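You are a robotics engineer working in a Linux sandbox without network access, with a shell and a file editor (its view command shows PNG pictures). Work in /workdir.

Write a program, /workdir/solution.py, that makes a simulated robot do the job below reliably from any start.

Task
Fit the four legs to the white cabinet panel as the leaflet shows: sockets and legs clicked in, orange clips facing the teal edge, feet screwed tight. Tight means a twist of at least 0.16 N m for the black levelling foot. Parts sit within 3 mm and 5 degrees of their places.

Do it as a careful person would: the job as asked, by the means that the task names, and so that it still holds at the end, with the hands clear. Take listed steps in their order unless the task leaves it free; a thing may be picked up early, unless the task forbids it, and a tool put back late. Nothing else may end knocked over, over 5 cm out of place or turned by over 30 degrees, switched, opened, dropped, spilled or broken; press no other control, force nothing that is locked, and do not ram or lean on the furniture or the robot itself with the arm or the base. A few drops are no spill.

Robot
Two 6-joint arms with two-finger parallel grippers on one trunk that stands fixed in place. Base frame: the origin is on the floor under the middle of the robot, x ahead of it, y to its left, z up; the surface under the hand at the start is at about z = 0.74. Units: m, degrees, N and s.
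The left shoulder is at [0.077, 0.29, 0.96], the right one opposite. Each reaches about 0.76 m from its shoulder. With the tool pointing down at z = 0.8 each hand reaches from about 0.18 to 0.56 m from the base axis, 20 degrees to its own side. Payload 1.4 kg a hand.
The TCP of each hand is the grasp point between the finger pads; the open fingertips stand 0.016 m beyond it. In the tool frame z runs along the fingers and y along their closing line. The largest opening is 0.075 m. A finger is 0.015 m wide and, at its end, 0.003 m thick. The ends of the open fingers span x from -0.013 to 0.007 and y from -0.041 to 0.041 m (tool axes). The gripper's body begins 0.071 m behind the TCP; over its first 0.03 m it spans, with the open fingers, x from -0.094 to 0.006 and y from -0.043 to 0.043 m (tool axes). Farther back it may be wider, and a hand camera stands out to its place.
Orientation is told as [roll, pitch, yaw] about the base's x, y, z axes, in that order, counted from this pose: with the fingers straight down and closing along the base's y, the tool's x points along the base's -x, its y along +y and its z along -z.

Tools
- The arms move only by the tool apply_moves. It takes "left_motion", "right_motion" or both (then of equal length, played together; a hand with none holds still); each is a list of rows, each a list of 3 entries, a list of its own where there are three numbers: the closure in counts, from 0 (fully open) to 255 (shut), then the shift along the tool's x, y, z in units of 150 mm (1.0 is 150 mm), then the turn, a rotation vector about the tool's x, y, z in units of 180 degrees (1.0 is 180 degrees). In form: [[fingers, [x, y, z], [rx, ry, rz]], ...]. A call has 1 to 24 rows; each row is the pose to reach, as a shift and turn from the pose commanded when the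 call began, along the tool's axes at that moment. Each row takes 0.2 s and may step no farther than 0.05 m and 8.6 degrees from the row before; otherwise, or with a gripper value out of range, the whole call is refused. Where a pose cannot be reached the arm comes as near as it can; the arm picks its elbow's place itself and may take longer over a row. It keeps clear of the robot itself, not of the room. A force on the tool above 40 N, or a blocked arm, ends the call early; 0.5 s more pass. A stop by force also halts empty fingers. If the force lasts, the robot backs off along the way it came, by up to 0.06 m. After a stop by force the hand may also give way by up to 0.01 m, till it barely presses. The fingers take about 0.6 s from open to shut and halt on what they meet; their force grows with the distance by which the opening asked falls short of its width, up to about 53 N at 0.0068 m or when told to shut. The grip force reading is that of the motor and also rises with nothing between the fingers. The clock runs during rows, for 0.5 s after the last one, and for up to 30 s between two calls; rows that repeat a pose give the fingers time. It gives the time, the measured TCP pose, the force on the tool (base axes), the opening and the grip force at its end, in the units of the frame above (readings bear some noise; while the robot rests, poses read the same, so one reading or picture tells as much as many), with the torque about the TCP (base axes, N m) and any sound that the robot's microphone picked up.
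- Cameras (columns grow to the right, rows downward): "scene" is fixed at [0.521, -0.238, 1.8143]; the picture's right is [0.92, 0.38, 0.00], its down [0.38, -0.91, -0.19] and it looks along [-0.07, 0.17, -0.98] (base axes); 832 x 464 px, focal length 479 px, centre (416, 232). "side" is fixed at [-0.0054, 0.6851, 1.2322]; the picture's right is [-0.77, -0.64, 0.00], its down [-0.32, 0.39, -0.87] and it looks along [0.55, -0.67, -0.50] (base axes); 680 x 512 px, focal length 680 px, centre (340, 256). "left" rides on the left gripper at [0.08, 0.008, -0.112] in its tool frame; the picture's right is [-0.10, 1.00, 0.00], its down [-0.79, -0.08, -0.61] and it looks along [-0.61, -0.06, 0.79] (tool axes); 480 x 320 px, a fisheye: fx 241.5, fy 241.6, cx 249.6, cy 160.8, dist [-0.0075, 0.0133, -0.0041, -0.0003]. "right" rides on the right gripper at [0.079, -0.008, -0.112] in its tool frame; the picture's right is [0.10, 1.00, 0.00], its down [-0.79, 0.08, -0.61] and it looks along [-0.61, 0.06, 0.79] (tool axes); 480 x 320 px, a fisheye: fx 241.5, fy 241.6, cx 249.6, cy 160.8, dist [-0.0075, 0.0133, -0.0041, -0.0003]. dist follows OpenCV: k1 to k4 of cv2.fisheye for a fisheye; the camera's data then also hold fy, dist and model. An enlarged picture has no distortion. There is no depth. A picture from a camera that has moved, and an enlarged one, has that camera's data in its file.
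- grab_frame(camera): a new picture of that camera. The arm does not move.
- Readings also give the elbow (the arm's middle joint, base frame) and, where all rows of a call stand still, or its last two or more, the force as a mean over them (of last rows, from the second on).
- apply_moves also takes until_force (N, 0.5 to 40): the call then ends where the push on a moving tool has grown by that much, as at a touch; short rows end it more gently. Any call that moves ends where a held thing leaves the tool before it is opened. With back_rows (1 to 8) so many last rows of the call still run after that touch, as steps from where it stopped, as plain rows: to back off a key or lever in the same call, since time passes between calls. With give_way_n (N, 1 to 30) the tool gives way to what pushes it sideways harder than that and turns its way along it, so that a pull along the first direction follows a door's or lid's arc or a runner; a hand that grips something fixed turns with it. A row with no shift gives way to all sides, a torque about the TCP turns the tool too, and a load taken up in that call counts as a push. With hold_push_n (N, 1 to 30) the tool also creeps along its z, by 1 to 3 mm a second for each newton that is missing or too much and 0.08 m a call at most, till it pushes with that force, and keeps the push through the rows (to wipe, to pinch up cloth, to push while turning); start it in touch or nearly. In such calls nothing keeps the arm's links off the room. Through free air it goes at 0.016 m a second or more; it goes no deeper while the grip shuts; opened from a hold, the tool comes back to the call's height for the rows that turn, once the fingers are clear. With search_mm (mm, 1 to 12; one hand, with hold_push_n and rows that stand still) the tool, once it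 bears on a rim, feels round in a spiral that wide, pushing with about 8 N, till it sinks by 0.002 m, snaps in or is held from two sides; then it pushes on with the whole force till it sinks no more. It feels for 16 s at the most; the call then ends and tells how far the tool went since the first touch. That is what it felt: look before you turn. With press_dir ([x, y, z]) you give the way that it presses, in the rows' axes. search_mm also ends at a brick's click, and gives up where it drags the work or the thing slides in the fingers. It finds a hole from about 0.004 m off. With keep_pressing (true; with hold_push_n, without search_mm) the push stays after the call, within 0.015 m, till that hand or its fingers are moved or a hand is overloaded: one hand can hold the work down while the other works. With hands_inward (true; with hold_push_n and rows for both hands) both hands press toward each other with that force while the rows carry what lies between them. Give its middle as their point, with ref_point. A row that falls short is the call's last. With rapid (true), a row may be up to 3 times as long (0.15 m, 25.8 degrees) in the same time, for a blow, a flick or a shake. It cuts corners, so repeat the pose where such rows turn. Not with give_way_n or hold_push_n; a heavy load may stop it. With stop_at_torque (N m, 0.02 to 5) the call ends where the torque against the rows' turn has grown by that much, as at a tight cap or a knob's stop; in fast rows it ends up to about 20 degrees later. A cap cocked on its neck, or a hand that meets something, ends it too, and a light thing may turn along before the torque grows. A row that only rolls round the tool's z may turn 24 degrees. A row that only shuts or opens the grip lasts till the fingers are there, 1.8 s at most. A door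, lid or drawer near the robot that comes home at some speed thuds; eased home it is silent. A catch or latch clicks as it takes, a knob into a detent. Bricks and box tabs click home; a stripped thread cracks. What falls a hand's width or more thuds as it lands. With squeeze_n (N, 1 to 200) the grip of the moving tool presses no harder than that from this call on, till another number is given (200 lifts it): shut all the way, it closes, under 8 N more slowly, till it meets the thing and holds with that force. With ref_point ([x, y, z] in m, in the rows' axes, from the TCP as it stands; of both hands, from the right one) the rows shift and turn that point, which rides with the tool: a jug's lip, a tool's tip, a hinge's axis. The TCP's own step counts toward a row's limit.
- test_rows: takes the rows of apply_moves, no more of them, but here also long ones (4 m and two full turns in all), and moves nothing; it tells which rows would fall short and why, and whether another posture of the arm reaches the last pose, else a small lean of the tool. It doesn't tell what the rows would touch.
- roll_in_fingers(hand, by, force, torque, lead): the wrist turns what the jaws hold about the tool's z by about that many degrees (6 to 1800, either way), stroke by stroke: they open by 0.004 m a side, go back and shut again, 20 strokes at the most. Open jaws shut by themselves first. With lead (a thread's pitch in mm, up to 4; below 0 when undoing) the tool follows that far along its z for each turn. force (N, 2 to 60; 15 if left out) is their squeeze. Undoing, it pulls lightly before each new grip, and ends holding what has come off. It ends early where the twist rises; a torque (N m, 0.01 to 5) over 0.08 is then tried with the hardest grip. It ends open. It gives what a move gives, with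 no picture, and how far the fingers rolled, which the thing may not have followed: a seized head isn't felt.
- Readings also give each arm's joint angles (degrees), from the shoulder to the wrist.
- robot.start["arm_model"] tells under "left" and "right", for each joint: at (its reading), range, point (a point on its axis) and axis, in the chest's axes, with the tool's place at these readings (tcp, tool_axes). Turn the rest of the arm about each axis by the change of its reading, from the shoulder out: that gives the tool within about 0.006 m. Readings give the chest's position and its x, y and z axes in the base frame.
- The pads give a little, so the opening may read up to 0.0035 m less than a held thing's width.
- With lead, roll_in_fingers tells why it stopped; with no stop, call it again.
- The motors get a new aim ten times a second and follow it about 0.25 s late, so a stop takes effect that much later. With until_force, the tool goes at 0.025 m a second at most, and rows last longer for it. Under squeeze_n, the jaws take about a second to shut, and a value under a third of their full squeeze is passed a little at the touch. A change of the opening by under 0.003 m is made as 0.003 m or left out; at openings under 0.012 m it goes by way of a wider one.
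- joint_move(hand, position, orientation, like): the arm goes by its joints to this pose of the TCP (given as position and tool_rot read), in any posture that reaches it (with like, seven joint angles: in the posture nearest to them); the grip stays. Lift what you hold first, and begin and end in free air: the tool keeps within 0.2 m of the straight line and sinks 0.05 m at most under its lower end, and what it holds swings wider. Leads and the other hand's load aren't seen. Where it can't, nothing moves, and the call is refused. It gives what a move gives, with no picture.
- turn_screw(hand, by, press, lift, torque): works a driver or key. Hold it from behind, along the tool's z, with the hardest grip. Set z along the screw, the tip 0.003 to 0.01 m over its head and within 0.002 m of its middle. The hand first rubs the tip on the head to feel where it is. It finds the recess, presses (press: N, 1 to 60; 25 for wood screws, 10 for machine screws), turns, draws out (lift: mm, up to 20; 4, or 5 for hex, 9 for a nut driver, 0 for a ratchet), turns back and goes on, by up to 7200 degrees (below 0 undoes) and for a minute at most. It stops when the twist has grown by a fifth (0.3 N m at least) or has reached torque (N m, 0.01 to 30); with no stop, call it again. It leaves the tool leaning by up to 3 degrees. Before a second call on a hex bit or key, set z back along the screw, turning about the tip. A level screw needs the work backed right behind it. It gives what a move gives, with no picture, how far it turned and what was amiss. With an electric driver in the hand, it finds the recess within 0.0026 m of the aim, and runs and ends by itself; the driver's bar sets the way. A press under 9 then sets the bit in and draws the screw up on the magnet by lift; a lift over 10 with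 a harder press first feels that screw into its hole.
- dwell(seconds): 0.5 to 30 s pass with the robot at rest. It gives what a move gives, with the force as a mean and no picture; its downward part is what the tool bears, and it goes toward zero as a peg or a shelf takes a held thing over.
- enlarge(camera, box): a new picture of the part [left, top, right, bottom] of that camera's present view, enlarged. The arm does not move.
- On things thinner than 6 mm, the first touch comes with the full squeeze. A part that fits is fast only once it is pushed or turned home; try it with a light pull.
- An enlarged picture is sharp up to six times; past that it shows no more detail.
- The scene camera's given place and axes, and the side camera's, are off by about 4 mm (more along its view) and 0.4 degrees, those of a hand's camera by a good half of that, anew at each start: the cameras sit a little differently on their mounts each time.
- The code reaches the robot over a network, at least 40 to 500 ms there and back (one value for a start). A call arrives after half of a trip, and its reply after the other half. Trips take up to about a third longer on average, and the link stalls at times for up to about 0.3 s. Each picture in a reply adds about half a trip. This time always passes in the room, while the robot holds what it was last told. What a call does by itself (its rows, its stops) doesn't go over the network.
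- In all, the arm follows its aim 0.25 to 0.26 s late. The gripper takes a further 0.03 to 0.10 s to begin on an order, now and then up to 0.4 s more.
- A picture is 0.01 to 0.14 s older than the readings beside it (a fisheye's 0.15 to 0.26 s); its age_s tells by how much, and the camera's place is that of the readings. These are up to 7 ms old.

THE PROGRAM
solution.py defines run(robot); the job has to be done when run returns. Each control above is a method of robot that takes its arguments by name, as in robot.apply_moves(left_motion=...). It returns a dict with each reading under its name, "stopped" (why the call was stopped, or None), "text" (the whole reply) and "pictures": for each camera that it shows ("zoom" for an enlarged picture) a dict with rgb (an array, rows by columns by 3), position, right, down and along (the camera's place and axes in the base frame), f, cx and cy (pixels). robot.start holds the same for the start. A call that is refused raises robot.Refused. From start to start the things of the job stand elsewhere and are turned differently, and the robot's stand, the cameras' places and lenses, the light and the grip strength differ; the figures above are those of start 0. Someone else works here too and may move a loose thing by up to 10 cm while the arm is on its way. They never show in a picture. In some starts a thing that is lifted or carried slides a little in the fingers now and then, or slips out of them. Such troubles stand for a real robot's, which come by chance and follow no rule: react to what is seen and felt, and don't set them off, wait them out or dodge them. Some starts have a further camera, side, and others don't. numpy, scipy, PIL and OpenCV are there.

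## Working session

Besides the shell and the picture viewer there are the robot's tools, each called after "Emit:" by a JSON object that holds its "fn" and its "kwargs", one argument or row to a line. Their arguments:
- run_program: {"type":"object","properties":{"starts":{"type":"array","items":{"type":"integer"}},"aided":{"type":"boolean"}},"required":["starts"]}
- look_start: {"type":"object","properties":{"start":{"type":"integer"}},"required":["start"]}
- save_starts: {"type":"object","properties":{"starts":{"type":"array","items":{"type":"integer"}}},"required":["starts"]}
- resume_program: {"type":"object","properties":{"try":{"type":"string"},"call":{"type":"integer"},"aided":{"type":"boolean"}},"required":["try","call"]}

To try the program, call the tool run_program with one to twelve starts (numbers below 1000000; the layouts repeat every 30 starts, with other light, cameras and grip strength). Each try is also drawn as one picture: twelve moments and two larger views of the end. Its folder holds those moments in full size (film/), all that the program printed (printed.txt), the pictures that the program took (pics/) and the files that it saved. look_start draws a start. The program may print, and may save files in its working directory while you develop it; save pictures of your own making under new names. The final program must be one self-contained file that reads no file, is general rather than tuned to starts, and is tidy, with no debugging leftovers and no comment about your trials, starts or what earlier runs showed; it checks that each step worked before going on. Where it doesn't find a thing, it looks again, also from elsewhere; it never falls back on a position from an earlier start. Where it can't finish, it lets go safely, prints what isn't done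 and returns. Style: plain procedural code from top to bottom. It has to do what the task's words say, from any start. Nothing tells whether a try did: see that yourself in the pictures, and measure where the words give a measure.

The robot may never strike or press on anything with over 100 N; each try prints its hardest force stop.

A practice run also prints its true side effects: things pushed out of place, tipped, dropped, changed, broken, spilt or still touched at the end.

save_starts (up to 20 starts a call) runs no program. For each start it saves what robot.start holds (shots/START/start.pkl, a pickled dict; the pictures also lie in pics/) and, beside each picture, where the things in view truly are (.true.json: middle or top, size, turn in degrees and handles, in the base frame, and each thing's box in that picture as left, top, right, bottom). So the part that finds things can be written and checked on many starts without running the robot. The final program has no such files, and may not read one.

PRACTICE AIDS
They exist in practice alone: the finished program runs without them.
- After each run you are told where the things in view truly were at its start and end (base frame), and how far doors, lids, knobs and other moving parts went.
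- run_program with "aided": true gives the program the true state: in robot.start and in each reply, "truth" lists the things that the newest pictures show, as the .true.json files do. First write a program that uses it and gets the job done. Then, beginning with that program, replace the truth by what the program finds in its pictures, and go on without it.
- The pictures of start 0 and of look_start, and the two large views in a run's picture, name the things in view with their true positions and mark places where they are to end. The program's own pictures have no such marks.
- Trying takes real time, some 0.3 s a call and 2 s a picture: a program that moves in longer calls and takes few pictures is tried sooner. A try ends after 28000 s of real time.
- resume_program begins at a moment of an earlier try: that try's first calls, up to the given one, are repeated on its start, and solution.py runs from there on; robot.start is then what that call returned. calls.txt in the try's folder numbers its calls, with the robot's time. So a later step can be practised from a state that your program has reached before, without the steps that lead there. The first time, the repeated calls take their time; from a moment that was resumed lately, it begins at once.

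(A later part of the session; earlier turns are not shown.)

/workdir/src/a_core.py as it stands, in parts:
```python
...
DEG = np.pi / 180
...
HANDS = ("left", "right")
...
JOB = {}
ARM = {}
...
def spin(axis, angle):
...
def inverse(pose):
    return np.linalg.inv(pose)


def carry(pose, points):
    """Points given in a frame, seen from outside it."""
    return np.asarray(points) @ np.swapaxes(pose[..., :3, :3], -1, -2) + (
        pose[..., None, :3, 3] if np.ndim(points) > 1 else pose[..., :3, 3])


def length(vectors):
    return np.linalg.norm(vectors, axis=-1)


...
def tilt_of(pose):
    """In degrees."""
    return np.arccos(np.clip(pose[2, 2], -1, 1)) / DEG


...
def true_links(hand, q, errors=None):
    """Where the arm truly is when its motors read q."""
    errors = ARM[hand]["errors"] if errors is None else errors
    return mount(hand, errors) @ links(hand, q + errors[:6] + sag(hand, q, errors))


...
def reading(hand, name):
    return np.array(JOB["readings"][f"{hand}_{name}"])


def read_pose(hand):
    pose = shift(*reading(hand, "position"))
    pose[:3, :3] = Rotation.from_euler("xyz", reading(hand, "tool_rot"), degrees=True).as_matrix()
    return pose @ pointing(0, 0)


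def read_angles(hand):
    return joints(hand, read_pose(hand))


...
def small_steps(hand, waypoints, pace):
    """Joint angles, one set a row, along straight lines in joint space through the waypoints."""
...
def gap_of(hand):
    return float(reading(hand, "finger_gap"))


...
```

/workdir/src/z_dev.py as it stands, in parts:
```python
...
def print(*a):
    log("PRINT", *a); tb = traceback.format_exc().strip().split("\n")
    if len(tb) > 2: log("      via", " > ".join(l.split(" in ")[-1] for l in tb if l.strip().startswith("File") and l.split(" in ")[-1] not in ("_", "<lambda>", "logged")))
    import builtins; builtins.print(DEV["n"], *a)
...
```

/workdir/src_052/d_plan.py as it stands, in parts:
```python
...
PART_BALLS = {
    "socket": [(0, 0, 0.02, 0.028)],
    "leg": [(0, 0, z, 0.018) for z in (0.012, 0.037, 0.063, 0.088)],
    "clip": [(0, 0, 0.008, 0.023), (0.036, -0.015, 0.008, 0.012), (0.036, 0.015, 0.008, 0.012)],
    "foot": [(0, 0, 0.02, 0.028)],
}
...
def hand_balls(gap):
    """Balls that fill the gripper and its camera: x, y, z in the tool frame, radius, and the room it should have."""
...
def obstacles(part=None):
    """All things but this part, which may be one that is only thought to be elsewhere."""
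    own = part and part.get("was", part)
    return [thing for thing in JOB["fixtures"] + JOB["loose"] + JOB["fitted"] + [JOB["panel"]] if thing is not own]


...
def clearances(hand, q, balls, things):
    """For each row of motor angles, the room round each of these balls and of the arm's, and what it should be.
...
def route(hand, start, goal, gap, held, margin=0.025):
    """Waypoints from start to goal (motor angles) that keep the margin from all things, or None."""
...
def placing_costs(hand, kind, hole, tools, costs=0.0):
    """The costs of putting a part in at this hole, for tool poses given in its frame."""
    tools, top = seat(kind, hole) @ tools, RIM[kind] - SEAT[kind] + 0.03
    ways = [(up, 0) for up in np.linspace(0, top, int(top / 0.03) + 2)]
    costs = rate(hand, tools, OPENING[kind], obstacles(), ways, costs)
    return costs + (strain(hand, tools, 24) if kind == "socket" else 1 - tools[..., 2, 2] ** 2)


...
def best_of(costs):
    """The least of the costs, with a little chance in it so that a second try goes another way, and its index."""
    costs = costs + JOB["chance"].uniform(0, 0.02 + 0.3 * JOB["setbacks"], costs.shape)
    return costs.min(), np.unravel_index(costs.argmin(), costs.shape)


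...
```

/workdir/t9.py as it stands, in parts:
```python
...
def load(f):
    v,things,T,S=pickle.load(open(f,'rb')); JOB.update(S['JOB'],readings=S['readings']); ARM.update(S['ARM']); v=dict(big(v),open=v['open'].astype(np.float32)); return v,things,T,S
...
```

```bash
cd /workdir && cat > t54.py <<'EOF'
exec(open('/workdir/t9.py').read().split("if __name__")[0])
np.set_printoptions(precision=2)
for d in sys.argv[1:]:
  for f in sorted(glob.glob(f'runs/{d}/z_*.pkl')):
    v,things,T,S=pickle.load(open(f,'rb'))
    if 'on_camera' not in v or length(v['on_camera'][:3,3])<0.0015: continue
    JOB.update(S['JOB'],readings=S['readings']); ARM.update(S['ARM'])
    hand=min(HANDS,key=lambda h:length(read_pose(h)[:3,3]-v['pose'][:3,3]))
    print(f[5:],hand,v['on_camera'][:3,3]*1000,'rot',reading(hand,'tool_rot'),'q',read_angles(hand)/DEG,reading(hand,'joint angles'))
EOF
python t54.py 052_start204 052_start209 052_start217 043_start140 052_start203 | cut -c1-250
```

```text
052_start204/z_0077_hand.pkl right [-1.85 -0.2   1.11] rot [ -5.6 -52.6  79.7] q [ 18.3   67.15  44.36  30.97 -40.35 -44.4 ] [ 18.3  67.2   0.   44.2  31.   49.6 -44.4]
052_start204/z_0078_hole.pkl right [-1.83 -0.2   1.21] rot [ -5.6 -52.6  79.7] q [ 18.3   67.15  44.36  30.97 -40.35 -44.4 ] [ 18.3  67.2   0.   44.2  31.   49.6 -44.4]
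052_start204/z_0209_at.pkl right [-2.03 -1.29 -0.66] rot [  4.   19.3 -93.8] q [  7.39  10.72 143.62  17.66 -18.05 103.14] [  7.4  10.7   0.  143.6  17.7  72.  103.1]
052_start204/z_0219_hand.pkl right [-2.01 -1.17 -0.96] rot [  3.7  21.8 -93.5] q [  6.36  11.39 144.23  16.57 -20.74 102.  ] [  6.3  11.4   0.  144.2  16.6  69.2 101.9]
052_start204/z_0222_hand.pkl right [-1.27 -0.28  0.89] rot [-11.5 -68.3  69.8] q [ 18.85  45.8   81.34 -10.7  -35.56 -20.67] [ 18.9  45.8   0.   81.4 -10.7  54.5 -20.7]
052_start204/z_0223_hole.pkl right [-1.24 -0.2   1.01] rot [-11.5 -68.3  69.8] q [ 18.85  45.8   81.34 -10.7  -35.56 -20.67] [ 18.9  45.8   0.   81.4 -10.7  54.5 -20.7]
052_start204/z_0234_hole.pkl right [-1.68 -0.61  0.59] rot [-21.8 -75.1 105.6] q [ 12.94  56.89  55.96  13.09 -66.   -39.16] [ 12.9  56.9   0.   56.1  12.9  24.  -39.1]
052_start204/z_0317_hand.pkl right [-3.15  1.22 -0.82] rot [ -3.7  66.9 142.1] q [ 55.56  53.12  78.02  47.53  66.94 -89.87] [ 55.5  53.2   0.   77.9  47.7 157.  -89.7]
052_start204/z_0333_hole.pkl right [-3.32  0.94 -0.82] rot [ -3.6  67.  142.2] q [ 55.57  53.17  78.04  47.52  67.04 -89.86] [ 55.6  53.2   0.   77.9  47.7 157.  -89.8]
052_start204/z_0610_at.pkl right [-2.61  0.01  0.93] rot [ -6.5 -44.2 125.8] q [ 26.99  34.53 105.45  39.56 -44.58 -95.98] [ 27.   34.6   0.  105.4  39.5  45.4 -95.9]
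052_start204/z_0618_hand.pkl right [-2.71 -0.15  0.99] rot [ -6.2 -44.4 125.9] q [ 28.89  32.51 106.46  39.23 -44.71 -93.74] [ 28.9  32.5   0.  106.5  39.1  45.3 -93.7]
052_start204/z_0970_at.pkl right [-2.19  1.69 -0.18] rot [-3.  29.2 89.9] q [ 19.46  60.61  61.87  64.96  28.46 -69.33] [ 19.5  60.6   0.   62.   64.9 118.5 -69.4]
052_start204/z_0979_hand.pkl right [-2.35  1.75 -0.06] rot [-2.3 29.4 90.7] q [ 19.48  59.37  63.41  65.06  28.51 -69.83] [ 19.5  59.4   0.   63.3  65.1 118.5 -69.9]
052_start204/z_0995_hole.pkl right [-2.43  0.55  0.92] rot [ -5.  -30.1 113. ] q [ 28.55  46.33  51.88  72.88 -29.26 -80.78] [ 28.6  46.3   0.   51.9  72.8  60.8 -80.8]
052_start204/z_1233_clip.pkl right [-3.21  0.37 -0.03] rot [ -3.2  16.9 157.6] q [  54.43   33.31   67.34   72.16   15.66 -104.64] [  54.4   33.3    0.    67.4   72.1  105.7 -104.7]
052_start209/z_0069_at.pkl right [-0.36 -1.76 -1.  ] rot [  0.8   0.5 -90.1] q [ 10.37  41.46  82.99  54.67  -0.35 100.48] [ 10.4  41.5   0.   82.9  54.7  89.6 100.5]
052_start209/z_0081_hand.pkl right [-0.74 -2.28 -1.14] rot [  1.5   0.3 -89.8] q [ 10.75  39.57  85.26  53.64  -0.02 100.56] [ 10.8  39.6   0.   85.3  53.6  90.  100.5]
052_start209/z_0084_hole.pkl right [-0.25 -1.61 -0.63] rot [  1.3   0.7 -73.3] q [22.34 52.82 63.21 62.6  -0.57 95.65] [22.3 52.8  0.  63.3 62.5 89.4 95.7]
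052_start209/z_0157_hand.pkl right [-2.52  0.18 -0.13] rot [ -0.3  16.6 106.7] q [ 52.39  42.5   86.42  60.7   13.6  -53.21] [ 52.4  42.6   0.   86.3  60.8 103.6 -53.1]
052_start209/z_0158_hole.pkl right [-2.52  0.18 -0.13] rot [ -0.3  16.6 106.7] q [ 52.39  42.5   86.42  60.7   13.6  -53.21] [ 52.4  42.6   0.   86.3  60.8 103.6 -53.1]
052_start209/z_0221_hand.pkl right [-0.46 -1.55  0.08] rot [  3.5  51.9 -70. ] q [  7.66  58.49  58.49  72.99 -51.29  74.56] [ 7.6 58.4  0.  58.6 72.9 38.7 74.6]
052_start209/z_0222_hole.pkl right [-0.46 -1.55  0.08] rot [  3.5  51.9 -70. ] q [  7.66  58.49  58.49  72.99 -51.29  74.56] [ 7.6 58.4  0.  58.6 72.9 38.7 74.6]
052_start209/z_0236_hole.pkl right [-1.36  0.32  0.97] rot [  0.4 -21.5  46.4] q [ 26.73  40.28  61.51  57.99  -7.46 -18.41] [ 26.7  40.4   0.   61.3  58.2  82.5 -18.4]
052_start209/z_0316_hole.pkl right [-2.6  -0.01  0.38] rot [-1.2 -2.1 96.9] q [ 44.79  25.19  84.52  68.05  -0.92 -52.07] [ 44.8  25.2   0.   84.5  68.1  89.1 -52.1]
052_start209/z_0425_clip.pkl right [-1.34  0.24  0.8 ] rot [  0.1 -12.2  47.9] q [ 32.26  19.32  81.63  67.31  -3.36 -15.3 ] [ 32.2  19.4   0.   81.6  67.3  86.6 -15.3]
052_start209/z_0471_at.pkl right [-0.53 -1.54 -0.98] rot [  1.6   7.9 -79.9] q [ 10.15  20.84 122.    35.54  -7.9   90.28] [ 10.1  20.9   0.  122.   35.6  82.1  90.2]
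052_start209/z_0479_hand.pkl right [-0.38 -1.53 -0.8 ] rot [  1.4   8.  -79.9] q [ 11.13  19.97 121.43  37.05  -7.97  91.23] [ 11.1  19.9   0.  121.5  37.1  82.   91.2]
052_start209/z_0481_hand.pkl right [-0.66 -1.8  -0.97] rot [  1.9   8.8 -83.7] q [ 20.13  42.49  59.93  73.6   -8.08 104.25] [ 20.1  42.5   0.   60.   73.5  81.9 104.3]
052_start209/z_0482_hole.pkl right [-0.66 -1.8  -0.97] rot [  1.9   8.8 -83.7] q [ 20.13  42.49  59.93  73.6   -8.08 104.25] [ 20.1  42.5   0.   60.   73.5  81.9 104.3]
052_start209/z_0494_hole.pkl right [-2.85 -0.34  0.47] rot [ -2.1 -30.9 102.1] q [ 22.16  44.34  55.71  71.6  -29.93 -77.12] [ 22.1  44.4   0.   55.6  71.8  60.1 -77.2]
052_start209/z_0747_hole.pkl right [-2.95 -0.19  0.21] rot [ -1.7  -1.6 116.7] q [ 46.91  21.7   90.8   65.35  -0.91 -69.75] [ 46.9  21.7   0.   90.9  65.3  89.1 -69.8]
052_start209/z_0845_at.pkl right [-2.43  0.25 -0.33] rot [-1.9 36.2 98.4] q [ 23.    23.86 137.14  27.23  35.42 -73.39] [ 22.9  23.9   0.  137.1  27.2 125.4 -73.4]
052_start209/z_0856_hand.pkl right [-2.91  0.34 -0.4 ] rot [-1.7 36.7 99.1] q [ 21.4   21.92 139.04  26.03  36.15 -75.98] [ 21.4  22.    0.  139.   26.1 126.1 -76. ]
052_start209/z_0866_hand.pkl right [-3.03 -1.07 -0.52] rot [ -3.5  36.7 168.4] q [  72.23   49.95   58.49   62.69   35.91 -100.21] [  72.2   49.9    0.    58.6   62.6  125.9 -100.3]
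052_start209/z_0874_hole.pkl right [-2.95 -1.14 -0.52] rot [ -3.5  36.7 168.5] q [  72.23   49.81   58.76   62.49   35.89 -100.33] [  72.2   49.9    0.    58.6   62.6  125.9 -100.3]
052_start217/z_0159_hand.pkl right [0.89 0.81 0.99] rot [ -0.9   0.6 -59.1] q [16.77 39.66 85.5  55.86 -0.36 75.86] [16.8 39.7  0.  85.5 55.8 89.7 76. ]
052_start217/z_0160_hole.pkl right [0.89 0.81 0.99] rot [ -0.9   0.6 -59.1] q [16.77 39.66 85.5  55.86 -0.36 75.86] [16.8 39.7  0.  85.5 55.8 89.7 76. ]
052_start217/z_0216_at.pkl right [1.18 1.87 0.68] rot [ 23.3  12.9 -80.1] q [-32.02  -4.56 158.66  15.94 -24.64  52.93] [-32.1  -4.5   0.  158.7  15.9  65.3  52.8]
052_start217/z_0223_hand.pkl right [1.18 1.63 0.76] rot [ 21.8  11.  -83.2] q [-28.33  -9.4  158.52  18.39 -21.01  59.32] [-28.3  -9.4   0.  158.5  18.4  69.   59.3]
052_start217/z_0225_hand.pkl right [0.97 1.05 0.66] rot [ -0.5  -6.4 -64.5] q [ 30.89  11.02 129.08  41.01   6.32  95.48] [ 30.9  11.    0.  129.1  41.   96.3  95.5]
052_start217/z_0226_hole.pkl right [1.19 1.07 0.67] rot [ -0.5  -6.4 -64.5] q [ 30.89  11.02 129.08  41.01   6.32  95.48] [ 30.9  11.    0.  129.1  41.   96.3  95.5]
052_start217/z_0276_at.pkl right [ 1.64 -1.22 -0.47] rot [-0.2 12.4 85.6] q [ 24.15  63.07  49.87  72.88  10.97 -60.91] [ 24.2  63.1   0.   49.8  72.9 101.  -60.9]
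052_start217/z_0283_hand.pkl right [ 1.84 -1.2  -0.4 ] rot [-0.8 12.7 85.3] q [ 23.96  62.59  50.23  72.64  11.51 -60.88] [ 24.   62.6   0.   50.3  72.6 101.6 -60.9]
052_start217/z_0286_hand.pkl right [ 0.86  0.74 -1.4 ] rot [ 22.  -74.2  31.7] q [ 40.06  27.77 125.59 -48.28 -13.94   2.34] [ 40.   27.7   0.  125.6 -48.2  76.    2.3]
052_start217/z_0287_hole.pkl right [ 0.86  0.74 -1.4 ] rot [ 22.  -74.2  31.7] q [ 40.06  27.77 125.59 -48.28 -13.94   2.34] [ 40.   27.7   0.  125.6 -48.2  76.    2.3]
052_start217/z_0347_hole.pkl right [1.67 1.36 0.95] rot [ -1.    1.  -85.3] q [ 16.8   28.46  80.12  72.19  -1.19 102.08] [ 16.8  28.5   0.   80.   72.2  88.9 102.1]
052_start217/z_0364_at.pkl right [2.09 1.34 1.08] rot [ -23.3  -12.5 -101.9] q [-10.95  15.02 133.58  55.37  11.08  95.9 ] [-10.9  15.1   0.  133.5  55.4 101.   95.9]
052_start217/z_0374_hand.pkl right [ 1.69 -0.75 -1.28] rot [ -5.2 -15.5  86.4] q [ 40.09  21.68 113.11  30.64  -7.46 -44.65] [ 40.1  21.7   0.  113.1  30.7  82.5 -44.7]
052_start217/z_0436_search.pkl right [ 2.1  -1.22  0.06] rot [-1.7 32.5 94.5] q [ 30.85  -1.69 128.74  67.05  29.63 -60.4 ] [ 30.9  -1.7   0.  128.7  67.1 119.6 -60.4]
052_start217/z_0439_search.pkl right [1.55 1.78 0.37] rot [ -2.3  21.4 -76.9] q [ 28.92  46.18  55.35  74.73 -21.21 106.09] [ 28.9  46.3   0.   55.1  74.9  68.8 106.1]
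052_start217/z_0441_search.pkl right [ 1.45 -1.09 -0.57] rot [ 0.8 12.  62.9] q [ 39.48  13.87 101.63  75.85   4.   -22.94] [ 39.5  13.9   0.  101.6  75.9  94.  -22.9]
052_start217/z_0443_search.pkl right [ 2.42 -0.83 -1.12] rot [  1.4  -7.6 105.5] q [ 58.11  34.4   67.16  74.31  -6.54 -47.24] [ 58.1  34.4   0.   67.2  74.3  83.4 -47.3]
052_start217/z_0446_search.pkl right [1.75 1.63 0.86] rot [ -1.9  13.2 -94. ] q [ 10.81  40.51  63.    74.95 -13.25 104.77] [ 10.8  40.5   0.   63.1  74.9  76.7 104.8]
052_start217/z_0449_search.pkl right [ 1.79 -1.27 -1.07] rot [ 2.1 -8.5 80. ] q [ -9.48   7.6  102.91  71.53  -8.51 -89.79] [ -9.5   7.6   0.  102.9  71.5  81.5 -89.8]
052_start217/z_0463_search.pkl right [ 0.79 -1.06 -0.77] rot [ 1.1  1.5 58.7] q [ -3.54  19.77  87.2   74.7    0.81 -62.21] [ -3.5  19.8   0.   87.2  74.7  90.8 -62.3]
052_start217/z_0481_search.pkl right [ 2.45 -1.23 -0.11] rot [ -2.1  26.1 111.8] q [   7.46   55.59   41.46   73.81   24.64 -106.83] [   7.5   55.7    0.    41.3   73.9  114.6 -106.8]
052_start217/z_0491_search.pkl right [ 2.4  -1.04 -0.02] rot [ -1.7  33.3 114.5] q [ 48.1   -3.01 129.22  66.77  30.98 -63.29] [ 48.1  -3.    0.  129.2  66.7 121.  -63.4]
052_start217/z_0503_search.pkl right [ 2.83 -0.74  0.19] rot [ -2.9  30.9 138. ] q [  40.5    17.62  104.53   50.07   30.13 -100.4 ] [  40.5   17.6    0.   104.6   50.   120.1 -100.5]
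052_start217/z_0506_search.pkl right [2.18 1.91 0.35] rot [  -3.    27.6 -104.3] q [-13.93  37.46  70.13  75.6  -27.58  88.85] [-13.9  37.5   0.   70.1  75.6  62.4  88.8]
052_start217/z_0519_search.pkl right [1.17 1.6  0.32] rot [ -3.7  30.6 -66.2] q [  9.58  21.34  96.7   74.26 -28.46  71.64] [ 9.6 21.4  0.  96.6 74.3 61.5 71.7]
052_start217/z_0528_search.pkl right [ 1.35 -0.76 -0.85] rot [ 1.7 -4.1 84.7] q [ -6.99  31.44  74.35  76.04  -4.05 -91.82] [ -7.   31.5   0.   74.3  76.1  86.  -91.8]
052_start217/z_0530_search.pkl right [ 1.72 -0.88 -1.03] rot [ 1.9 -5.2 83.3] q [-10.4    4.16 107.38  70.7   -5.06 -93.89] [-10.4   4.2   0.  107.4  70.7  85.  -93.9]
052_start217/z_0540_search.pkl right [ 1.48 -1.26 -0.37] rot [ 0.4 10.4 78. ] q [  2.13  -2.45 118.12  67.3    9.98 -75.58] [  2.1  -2.5   0.  118.2  67.2 100.  -75.6]
052_start217/z_0561_search.pkl right [0.46 1.59 0.47] rot [ -2.2  18.4 -50.7] q [ -7.08  10.82 107.3   76.93 -10.94  41.81] [ -7.1  10.8   0.  107.3  76.9  79.   41.8]
052_start217/z_0571_search.pkl right [ 3.03 -0.73 -0.28] rot [ -1.4  13.4 143.8] q [  39.64   41.54   57.95   75.79   12.63 -104.85] [  39.6   41.6    0.    57.9   75.9  102.6 -104.9]
052_start217/z_0573_search.pkl right [ 1.59 -0.87 -0.92] rot [ 1.7 -6.3 87.1] q [ -4.97  23.77  85.5   72.67  -6.23 -92.27] [ -5.   23.8   0.   85.4  72.7  83.7 -92.3]
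052_start217/z_0576_search.pkl right [1.39 2.06 0.5 ] rot [ -2.8  23.  -96.8] q [  3.48  36.48  70.22  71.95 -23.12  99.99] [  3.5  36.4   0.   70.3  71.8  66.9 100.1]
052_start217/z_0591_search.pkl right [ 1.57 -1.29 -0.04] rot [-1.2 25.3 92.1] q [ 19.81  32.32  77.93  76.69  24.42 -71.06] [ 19.8  32.4   0.   77.8  76.7 114.4 -71.1]
052_start217/z_0601_search.pkl right [ 2.47 -1.08 -0.  ] rot [ -2.3  28.5 118.2] q [  16.89   48.12   51.07   72.2    27.36 -103.99] [  16.9   48.1    0.    51.    72.2  117.4 -104. ]
052_start217/z_0618_search.pkl right [3.57 0.43 0.51] rot [ -3.9  32.9 172.7] q [  75.21   43.16   66.52   60.96   31.9  -101.32] [  75.2   43.1    0.    66.7   60.9  121.9 -101.3]
052_start217/z_0645_search.pkl right [2.1  1.59 1.43] rot [  -1.5    3.6 -113.9] q [-16.12  -7.58 122.07  66.52  -3.77  97.7 ] [-16.1  -7.6   0.  122.1  66.5  86.3  97.7]
052_start217/z_0654_search.pkl right [ 1.95 -1.23 -0.22] rot [-1.1 27.6 92.9] q [ 22.24  27.66  86.96  74.07  26.32 -68.89] [ 22.3  27.7   0.   86.9  74.1 116.4 -68.9]
052_start217/z_0656_search.pkl right [ 2.83 -0.85 -0.09] rot [ -1.8  24.4 133.1] q [  31.23   35.48   70.61   66.66   23.43 -103.77] [  31.2   35.5    0.    70.6   66.6  113.4 -103.8]
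052_start217/z_0676_search.pkl right [ 0.79 -1.07 -0.87] rot [ 0.6  9.1 61.5] q [  2.95  23.77  85.95  75.57   7.44 -58.16] [  2.9  23.8   0.   85.9  75.6  97.4 -58.2]
052_start217/z_0687_search.pkl right [ 2.38 -1.11 -0.14] rot [ -2.4  31.1 114.5] q [  11.75   34.72   80.56   54.46   29.61 -106.14] [  11.8   34.8    0.    80.4   54.6  119.7 -106. ]
052_start217/z_0714_search.pkl right [ 1.3  -1.24 -0.66] rot [ 0.2 15.5 64. ] q [  4.18   0.82 117.27  70.03  13.25 -58.85] [  4.2   0.8   0.  117.3  70.  103.3 -58.9]
052_start217/z_0716_search.pkl right [ 2.3  -0.74 -0.37] rot [ -2.1  25.5 113.5] q [  12.38   48.55   54.29   69.65   24.52 -103.23] [  12.4   48.6    0.    54.1   69.8  114.5 -103.1]
052_start217/z_0727_search.pkl right [1.7  2.06 0.53] rot [ -3.5  25.9 -94.1] q [ 10.05  -8.93 130.72  55.19 -25.96 104.04] [ 10.   -9.    0.  130.8  55.2  64.  104. ]
052_start217/z_0729_search.pkl right [1.5  1.67 0.78] rot [ -2.2  18.8 -84.9] q [ 18.98  38.42  66.76  72.4  -18.77 103.92] [ 19.   38.5   0.   66.7  72.5  71.2 103.9]
052_start217/z_0756_search.pkl right [ 1.6  -1.15 -0.5 ] rot [-1.  26.1 84.4] q [ 34.51   5.53 118.67  72.53  20.34 -47.1 ] [ 34.5   5.5   0.  118.6  72.5 110.4 -47.1]
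052_start217/z_0766_search.pkl right [ 1.62 -1.33 -0.04] rot [-0.6 25.  80.2] q [ 20.14  24.23  91.72  76.6   21.8  -57.77] [ 20.2  24.2   0.   91.8  76.5 111.8 -57.8]
052_start217/z_0769_search.pkl right [2.01 1.84 0.37] rot [  -3.8   28.4 -100. ] q [  4.44  30.04  82.05  64.38 -28.43 104.37] [  4.4  30.    0.   82.   64.3  61.6 104.4]
052_start217/z_0779_search.pkl right [0.88 1.23 0.13] rot [ -3.8  32.4 -58.2] q [ 39.23  25.16  93.32  61.28 -32.6   96.4 ] [39.3 25.1  0.  93.4 61.2 57.4 96.5]
052_start217/z_0791_search.pkl right [ 1.99 -1.38 -0.29] rot [-1.4 30.  89.3] q [ 24.35  32.66  83.7   75.99  27.59 -62.28] [ 24.3  32.7   0.   83.7  76.  117.6 -62.3]
052_start217/z_0801_search.pkl right [ 2.07 -0.22 -0.17] rot [ -2.8  33.8 116. ] q [  13.62   39.81   63.46   65.37   32.16 -106.52] [  13.6   39.8    0.    63.4   65.4  122.1 -106.5]
052_start217/z_0822_search.pkl right [ 3.19 -0.11 -0.65] rot [  1.9 -13.1 149.3] q [  48.27   14.93   94.12   75.41  -12.47 -101.73] [  48.3   14.9    0.    94.1   75.4   77.5 -101.7]
052_start217/z_0847_search.pkl right [ 2.05 -1.45 -0.07] rot [ -1.6  33.3 103.9] q [ 26.48 -11.05 136.19  61.16  32.8  -76.05] [ 26.5 -11.1   0.  136.2  61.2 122.8 -76.1]
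052_start217/z_0850_search.pkl right [2.43 1.6  0.71] rot [  -2.1   18.3 -111.2] q [-12.56  42.38  61.    75.96 -18.4   98.41] [-12.6  42.5   0.   60.9  76.   71.6  98.3]
052_start217/z_0861_search.pkl right [ 1.95 -1.06 -0.48] rot [ 0.4 12.3 94.8] q [ 46.15  20.07  94.4   74.03   8.93 -47.94] [ 46.1  20.1   0.   94.3  74.1  98.9 -47.9]
052_start217/z_0878_search.pkl right [ 3.09 -0.74 -0.6 ] rot [  1.9 -15.3 117.9] q [ 50.47  23.69  83.69  68.43 -14.85 -67.14] [ 50.5  23.7   0.   83.7  68.4  75.1 -67.1]
052_start217/z_0880_search.pkl right [ 2.03 -1.16 -0.12] rot [-1.3 24.6 96.2] q [ 10.96  30.91  82.15  67.7   24.62 -85.35] [ 11.   30.9   0.   82.2  67.6 114.7 -85.4]
052_start217/z_0893_search.pkl right [ 2.15 -1.24  0.02] rot [-1.8 31.1 95.4] q [ 12.98  42.19  64.1   76.18  31.06 -82.24] [ 13.   42.2   0.   64.1  76.2 121.1 -82.2]
052_start217/z_0912_search.pkl right [ 2.29 -1.   -0.27] rot [ -1.5  22.1 106.3] q [   4.19   51.13   48.57   73.86   21.24 -103.62] [   4.2   51.1    0.    48.6   73.8  111.3 -103.6]
052_start217/z_0929_search.pkl right [ 3.24 -0.22  0.16] rot [ -3.4  32.1 147.1] q [  46.72   42.94   62.23   64.52   30.74 -104.2 ] [  46.7   42.9    0.    62.3   64.4  120.7 -104.2]
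052_start217/z_0931_search.pkl right [ 1.66 -1.18 -0.45] rot [-0.1 14.7 90.2] q [ 26.62  -3.11 119.97  69.7   13.18 -62.84] [ 26.6  -3.    0.  119.9  69.7 103.2 -62.8]
052_start217/z_0933_search.pkl right [ 1.93 -1.38 -0.1 ] rot [-1.7 25.8 92. ] q [ 15.05  25.83  87.78  70.8   25.5  -76.34] [ 15.   25.9   0.   87.7  70.9 115.5 -76.3]
052_start217/z_0951_search.pkl right [ 1.27 -1.23  0.01] rot [-0.4 22.2 70.6] q [ 23.54   3.87 118.22  73.15  16.34 -44.94] [ 23.5   4.    0.  118.2  73.2 106.3 -44.9]
052_start217/z_0959_search.pkl right [1.17 1.31 0.86] rot [ -0.7   0.1 -64.8] q [  1.42  -2.64 117.81  65.51   0.19  66.22] [  1.4  -2.6   0.  117.7  65.5  90.2  66.2]
052_start217/z_0984_search.pkl right [1.3  1.89 1.09] rot [ -1.8   9.2 -86.3] q [-21.44  -4.5  119.69  70.39  -7.55  64.34] [-21.5  -4.5   0.  119.7  70.3  82.4  64.3]
052_start217/z_0994_search.pkl right [ 1.62 -0.79 -0.8 ] rot [ 1.  -0.8 83.7] q [ -1.45  30.97  74.17  75.78  -0.88 -85.16] [ -1.4  31.    0.   74.2  75.7  89.1 -85.1]
043_start140/z_0067_at.pkl right [ 2.29  1.22 -0.12] rot [  2.5 -35.7  95.8] q [ 63.35  54.47  64.36  31.16 -20.46 -27.71] [ 63.3  54.5   0.   64.4  31.1  69.5 -27.7]
043_start140/z_0076_hand.pkl right [ 2.1   1.34 -0.02] rot [  3.3 -37.3  95. ] q [ 63.49  53.67  66.1   28.79 -21.43 -26.53] [ 63.5  53.7   0.   66.   28.9  68.5 -26.6]
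043_start140/z_0146_hand.pkl right [-0.68  1.05 -0.99] rot [ -0.2 -36.  -23.6] q [ 43.34  26.38 111.13  26.81  32.83  62.36] [ 43.3  26.3   0.  111.2  26.8 122.8  62.3]
043_start140/z_0147_hole.pkl right [-0.48  0.66 -1.27] rot [ -0.2 -36.  -23.6] q [ 43.34  26.38 111.13  26.81  32.83  62.36] [ 43.3  26.3   0.  111.2  26.8 122.8  62.3]
043_start140/z_0222_hole.pkl right [ 1.26  0.78 -0.47] rot [  2.5 -28.3  54.5] q [ 21.63  46.46  52.89  57.61 -17.08 -30.  ] [ 21.6  46.5   0.   52.9  57.6  72.9 -30.1]
043_start140/z_0306_hole.pkl right [2.27 1.39 0.78] rot [  1.1  -0.2 125.6] q [ 40.2   28.33  79.85  72.9   -0.29 -85.4 ] [ 40.2  28.4   0.   79.8  72.9  89.7 -85.4]
043_start140/z_0334_hand.pkl right [-0.63  1.17  1.13] rot [ -3.6   0.1 -47.5] q [40.21 57.24 53.25 73.1   0.04 87.71] [40.2 57.2  0.  53.3 73.  90.1 87.7]
043_start140/z_0421_at.pkl right [-0.9   1.58  1.17] rot [  0.6 -27.9 -78.5] q [ 4.76 58.37 57.91 59.49 27.61 82.07] [  4.8  58.4   0.   57.9  59.5 117.6  82. ]
043_start140/z_0433_hand.pkl right [2.11 1.   0.35] rot [  3.7 -25.4 100.6] q [ 10.41  19.27 124.57  40.35 -25.33 -91.96] [ 10.4  19.3   0.  124.5  40.3  64.6 -92. ]
043_start140/z_0482_at.pkl right [ 2.09  1.27 -0.14] rot [  3.2 -30.4  85.5] q [ 31.31   9.19 138.07  16.53 -26.26 -51.26] [ 31.3   9.2   0.  138.   16.6  63.7 -51.3]
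043_start140/z_0493_hand.pkl right [ 1.79  0.67 -0.14] rot [  2.1 -27.9  86.3] q [ 34.83   8.38 136.19  18.87 -22.87 -48.62] [ 34.8   8.4   0.  136.2  18.8  67.1 -48.6]
043_start140/z_0505_hole.pkl right [ 1.86  1.16 -0.43] rot [  4.2 -44.   83. ] q [ 15.7   49.82  51.06  63.56 -41.87 -63.01] [ 15.7  49.8   0.   51.1  63.5  48.1 -63. ]
043_start140/z_0774_hand.pkl right [-0.98  1.24  0.68] rot [ -0.6  -0.5 -51.4] q [29.07 29.79 79.56 71.16  0.59 80.48] [29.1 29.8  0.  79.6 71.2 90.6 80.4]
043_start140/z_0775_hole.pkl right [-0.91  1.19  0.64] rot [ -0.6  -0.5 -51.4] q [29.07 29.79 79.56 71.16  0.59 80.48] [29.1 29.8  0.  79.6 71.2 90.6 80.4]
043_start140/z_0795_hole.pkl right [2.68 1.46 0.75] rot [  1.3  -3.2 120.9] q [ 39.7   28.97  80.12  71.71  -3.36 -81.26] [ 39.7  28.9   0.   80.2  71.6  86.6 -81.2]
043_start140/z_0894_at.pkl right [-0.86  1.34  0.41] rot [  1.3 -27.7 -52.8] q [  9.65  -0.68 147.82  17.98  23.67  59.  ] [  9.7  -0.7   0.  147.8  18.  113.7  59. ]
043_start140/z_0907_hand.pkl right [ 1.22  0.65 -0.83] rot [  2.2 -29.8  46.6] q [52.39 47.21 52.   50.92  0.68  5.02] [52.4 47.1  0.  52.2 50.8 90.8  5.1]
043_start140/z_0908_hole.pkl right [ 1.08  0.83 -0.92] rot [  2.2 -29.8  46.6] q [52.39 47.21 52.   50.92  0.68  5.02] [52.4 47.1  0.  52.2 50.8 90.8  5.1]
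052_start203/z_0063_at.pkl right [ 0.   -1.52 -1.11] rot [ 14.7 -10.3 -82.5] q [ 11.88  24.36 112.7   28.8   11.06  91.68] [ 11.9  24.4   0.  112.7  28.8 101.   91.7]
052_start203/z_0071_hand.pkl right [-0.23 -2.23 -1.78] rot [ 14.7  -7.3 -82.9] q [  9.65  24.61 111.32  29.57   7.7   90.62] [  9.7  24.6   0.  111.3  29.6  97.8  90.7]
052_start203/z_0136_at.pkl right [-2.   -1.22 -0.73] rot [ -6.4  -2.1 159.4] q [ 62.83  52.75  61.92  59.2   -2.8  -96.3 ] [ 62.8  52.8   0.   61.9  59.2  87.2 -96.3]
052_start203/z_0143_hand.pkl right [-2.29 -1.24 -0.88] rot [ -4.9  -3.7 160.3] q [ 62.05  55.59  55.32  64.76  -4.35 -97.93] [ 62.   55.7   0.   55.3  64.8  85.7 -98. ]
052_start203/z_0145_hand.pkl right [-2.16 -0.73 -0.14] rot [ -3.6  -4.  128. ] q [ 37.9   54.31  59.62  62.47  -4.   -89.84] [ 37.9  54.2   0.   59.8  62.4  86.  -89.9]
052_start203/z_0146_hole.pkl right [-2.16 -0.73 -0.14] rot [ -3.6  -4.  128. ] q [ 37.9   54.31  59.62  62.47  -4.   -89.84] [ 37.9  54.2   0.   59.8  62.4  86.  -89.9]
052_start203/z_0181_hand.pkl right [-2.07 -1.1   0.27] rot [ -5.2 -56.3 106.4] q [ 40.88  68.97  40.31  33.11 -45.77 -46.37] [ 40.9  69.2   0.   39.8  33.5  44.2 -46.5]
052_start203/z_0182_hole.pkl right [-2.07 -1.1   0.27] rot [ -5.2 -56.3 106.4] q [ 40.88  68.97  40.31  33.11 -45.77 -46.37] [ 40.9  69.2   0.   39.8  33.5  44.2 -46.5]
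052_start203/z_0203_at.pkl right [-2.22 -0.92 -0.86] rot [ -3.9   4.3 146.2] q [ 66.83  45.03  81.99  49.93   4.94 -79.65] [ 66.8  45.1   0.   81.9  50.   94.9 -79.6]
052_start203/z_0211_hand.pkl right [-2.   -0.67 -0.38] rot [ -4.    2.  146.4] q [ 65.11  43.91  82.08  50.35   2.58 -81.44] [ 65.1  43.9   0.   82.   50.4  92.6 -81.4]
052_start203/z_0214_hand.pkl right [-0.82 -1.71  0.09] rot [-51.1 -85.5 129. ] q [ 12.    58.06  78.08 -39.28 -65.66  -9.76] [ 12.   58.    0.   78.2 -39.4  24.4  -9.7]
052_start203/z_0215_hole.pkl right [-0.8  -1.79  0.04] rot [-51.1 -85.5 129. ] q [ 12.    58.06  78.08 -39.28 -65.66  -9.76] [ 12.   58.    0.   78.2 -39.4  24.4  -9.7]
052_start203/z_0418_hand.pkl right [-2.02 -0.35 -0.93] rot [ -7.   64.4 135.1] q [ 55.14  58.31  69.2   57.29  64.51 -81.34] [ 55.1  58.2   0.   69.3  57.2 154.5 -81.4]
052_start203/z_0420_hole.pkl right [-2.02 -0.35 -0.93] rot [ -7.   64.4 135.1] q [ 55.14  58.31  69.2   57.29  64.51 -81.34] [ 55.1  58.2   0.   69.3  57.2 154.5 -81.4]
052_start203/z_0558_clip.pkl right [-1.99 -1.07 -0.53] rot [ -5.2  22.5 162.5] q [  59.47   28.58   75.66   65.03   20.54 -106.01] [  59.5   28.6    0.    75.7   65.   110.6 -106. ]
052_start203/z_0581_hand.pkl right [ 0.5  -0.9  -1.15] rot [  3.7 -27.1 -54.6] q [ 48.41  35.73  98.47  48.35  27.22 102.73] [ 48.4  35.8   0.   98.4  48.3 117.2 102.7]
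052_start203/z_0627_at.pkl right [ 0.23 -1.2  -1.42] rot [  4.3 -42.8 -63.6] q [ 29.81  17.68 133.96  25.66  42.91  90.66] [ 29.8  17.7   0.  134.   25.6 132.9  90.7]
052_start203/z_0635_hand.pkl right [ 0.34 -1.11 -1.32] rot [  4.5 -42.9 -63.6] q [ 26.53  15.27 134.23  24.49  42.75  86.01] [ 26.5  15.3   0.  134.2  24.4 132.8  86. ]
052_start203/z_1035_at.pkl right [-1.45  0.37 -0.42] rot [-2.4 27.  78.4] q [ 18.36  58.84  66.47  66.75  24.45 -57.99] [ 18.3  58.9   0.   66.4  66.8 114.4 -58. ]
052_start203/z_1046_hand.pkl right [-2.52 -0.27 -0.95] rot [ -4.3  27.4 135.1] q [ 48.72  48.88  57.03  71.13  27.56 -88.16] [ 48.7  48.9   0.   56.9  71.2 117.5 -88.2]
052_start203/z_1047_hole.pkl right [-2.52 -0.27 -0.95] rot [ -4.3  27.4 135.1] q [ 48.72  48.88  57.03  71.13  27.56 -88.16] [ 48.7  48.9   0.   56.9  71.2 117.5 -88.2]
052_start203/z_1057_hole.pkl right [-1.67 -0.83 -1.2 ] rot [ -4.8 -35.9 110.7] q [ 27.19  45.75  54.06  69.72 -34.83 -78.66] [ 27.2  45.7   0.   54.1  69.6  55.2 -78.6]
```

```bash
cd /workdir && cat > t55.py <<'EOF'
exec(open('/workdir/t9.py').read().split("if __name__")[0])
v,things,T,S=load('runs/052_start204/z_0317_hand.pkl'); goal=ARM['right']['aim'].copy()
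v,things,T,S=load('runs/052_start204/z_0307_hand.pkl'); hand='right'; start=read_angles(hand); held=ARM[hand]['held']
print(start/DEG,goal/DEG,[(p['kind'],p['hole'],p['pose'][:2,3]*1000) for p in JOB['fitted'] if p['kind']=='leg'])
turns=spin("z", np.arange(0,360,5)*DEG); best_of(placing_costs(hand,'leg',3,turns@inverse(held['grip'])))
way=route(hand,start,goal,gap_of(hand),held,0.025); print(np.array(way)/DEG)
rows=np.array(small_steps(hand,way,0.7)); print(len(rows))
extra=np.array(PART_BALLS['leg']); balls=np.vstack([hand_balls(0.031), np.c_[carry(held["grip"], extra[:, :3]), extra[:, 3], extra[:, 3]]])
room=clearances(hand,rows,balls,obstacles())[0]
for q,r in zip(rows,room):
    P=true_links(hand,q)[6]@held['grip']; n=len(balls)
    print(q/DEG,'end',P[:3,3]*1000,'tilt',round(tilt_of(P)),'leg room',round(r[n-4:n].min()*1000),'all',round(r.min()*1000))
EOF
python t55.py | awk 'NR<5 || NR%2==0'
```

```text
[ 18.4  12.8 131.1  17.4  16.4  43.4] [ 55.5  53.6  77.5  47.8  67.9 -89.9] [('leg', 1, array([614.1, -17.7])), ('leg', 0, array([596.1, 191.5]))]
[[ 48.   46.1  79.   37.8  57.1 -91.1]
 [ 48.   46.1  79.   37.8  57.1 -91.1]
 [ 55.5  53.6  77.5  47.8  67.9 -89.9]]
[ 19.5  13.6 129.4  18.2  18.   38.7] end [ 439.8 -252.4  808.5] tilt 91 leg room 49 all 49
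[ 21.5  16.  125.8  19.6  20.8  29.4] end [ 454.  -238.5  813.2] tilt 92 leg room 51 all 51
[ 23.5  18.3 122.2  21.   23.6  20.2] end [ 466.6 -223.5  817.3] tilt 92 leg room 53 all 52
[ 25.6  20.6 118.6  22.4  26.4  10.9] end [ 477.7 -207.7  820.7] tilt 90 leg room 58 all 52
[ 27.6  22.9 115.   23.8  29.2   1.6] end [ 487.3 -191.2  823.6] tilt 87 leg room 54 all 52
[ 29.6  25.2 111.4  25.2  31.9  -7.7] end [ 495.3 -174.5  825.9] tilt 83 leg room 79 all 52
[ 31.7  27.5 107.8  26.6  34.7 -16.9] end [ 501.8 -157.6  827.7] tilt 78 leg room 79 all 52
[ 33.7  29.9 104.2  28.   37.5 -26.2] end [ 506.8 -140.9  829.2] tilt 73 leg room 79 all 52
[ 35.8  32.2 100.6  29.4  40.3 -35.5] end [ 510.5 -124.4  830.4] tilt 66 leg room 79 all 52
[ 37.8  34.5  97.   30.8  43.1 -44.8] end [ 512.9 -108.4  831.6] tilt 59 leg room 72 all 50
[ 39.8  36.8  93.4  32.2  45.9 -54. ] end [514.1 -92.8 832.8] tilt 52 leg room 64 all 45
[ 41.9  39.1  89.8  33.6  48.7 -63.3] end [514.4 -77.8 834.2] tilt 44 leg room 58 all 40
[ 43.9  41.5  86.2  35.   51.5 -72.6] end [513.6 -63.4 836. ] tilt 36 leg room 54 all 35
[ 45.9  43.8  82.6  36.4  54.3 -81.9] end [512.  -49.6 838.3] tilt 27 leg room 52 all 31
[ 48.   46.1  79.   37.8  57.1 -91.1] end [509.6 -36.1 841.3] tilt 18 leg room 53 all 28
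[ 49.9  48.   78.6  40.3  59.8 -90.8] end [497.8 -35.  833.1] tilt 14 leg room 42 all 25
[ 53.6  51.7  77.9  45.3  65.2 -90.2] end [475.2 -32.4 820.6] tilt 5 leg room 29 all 19
```

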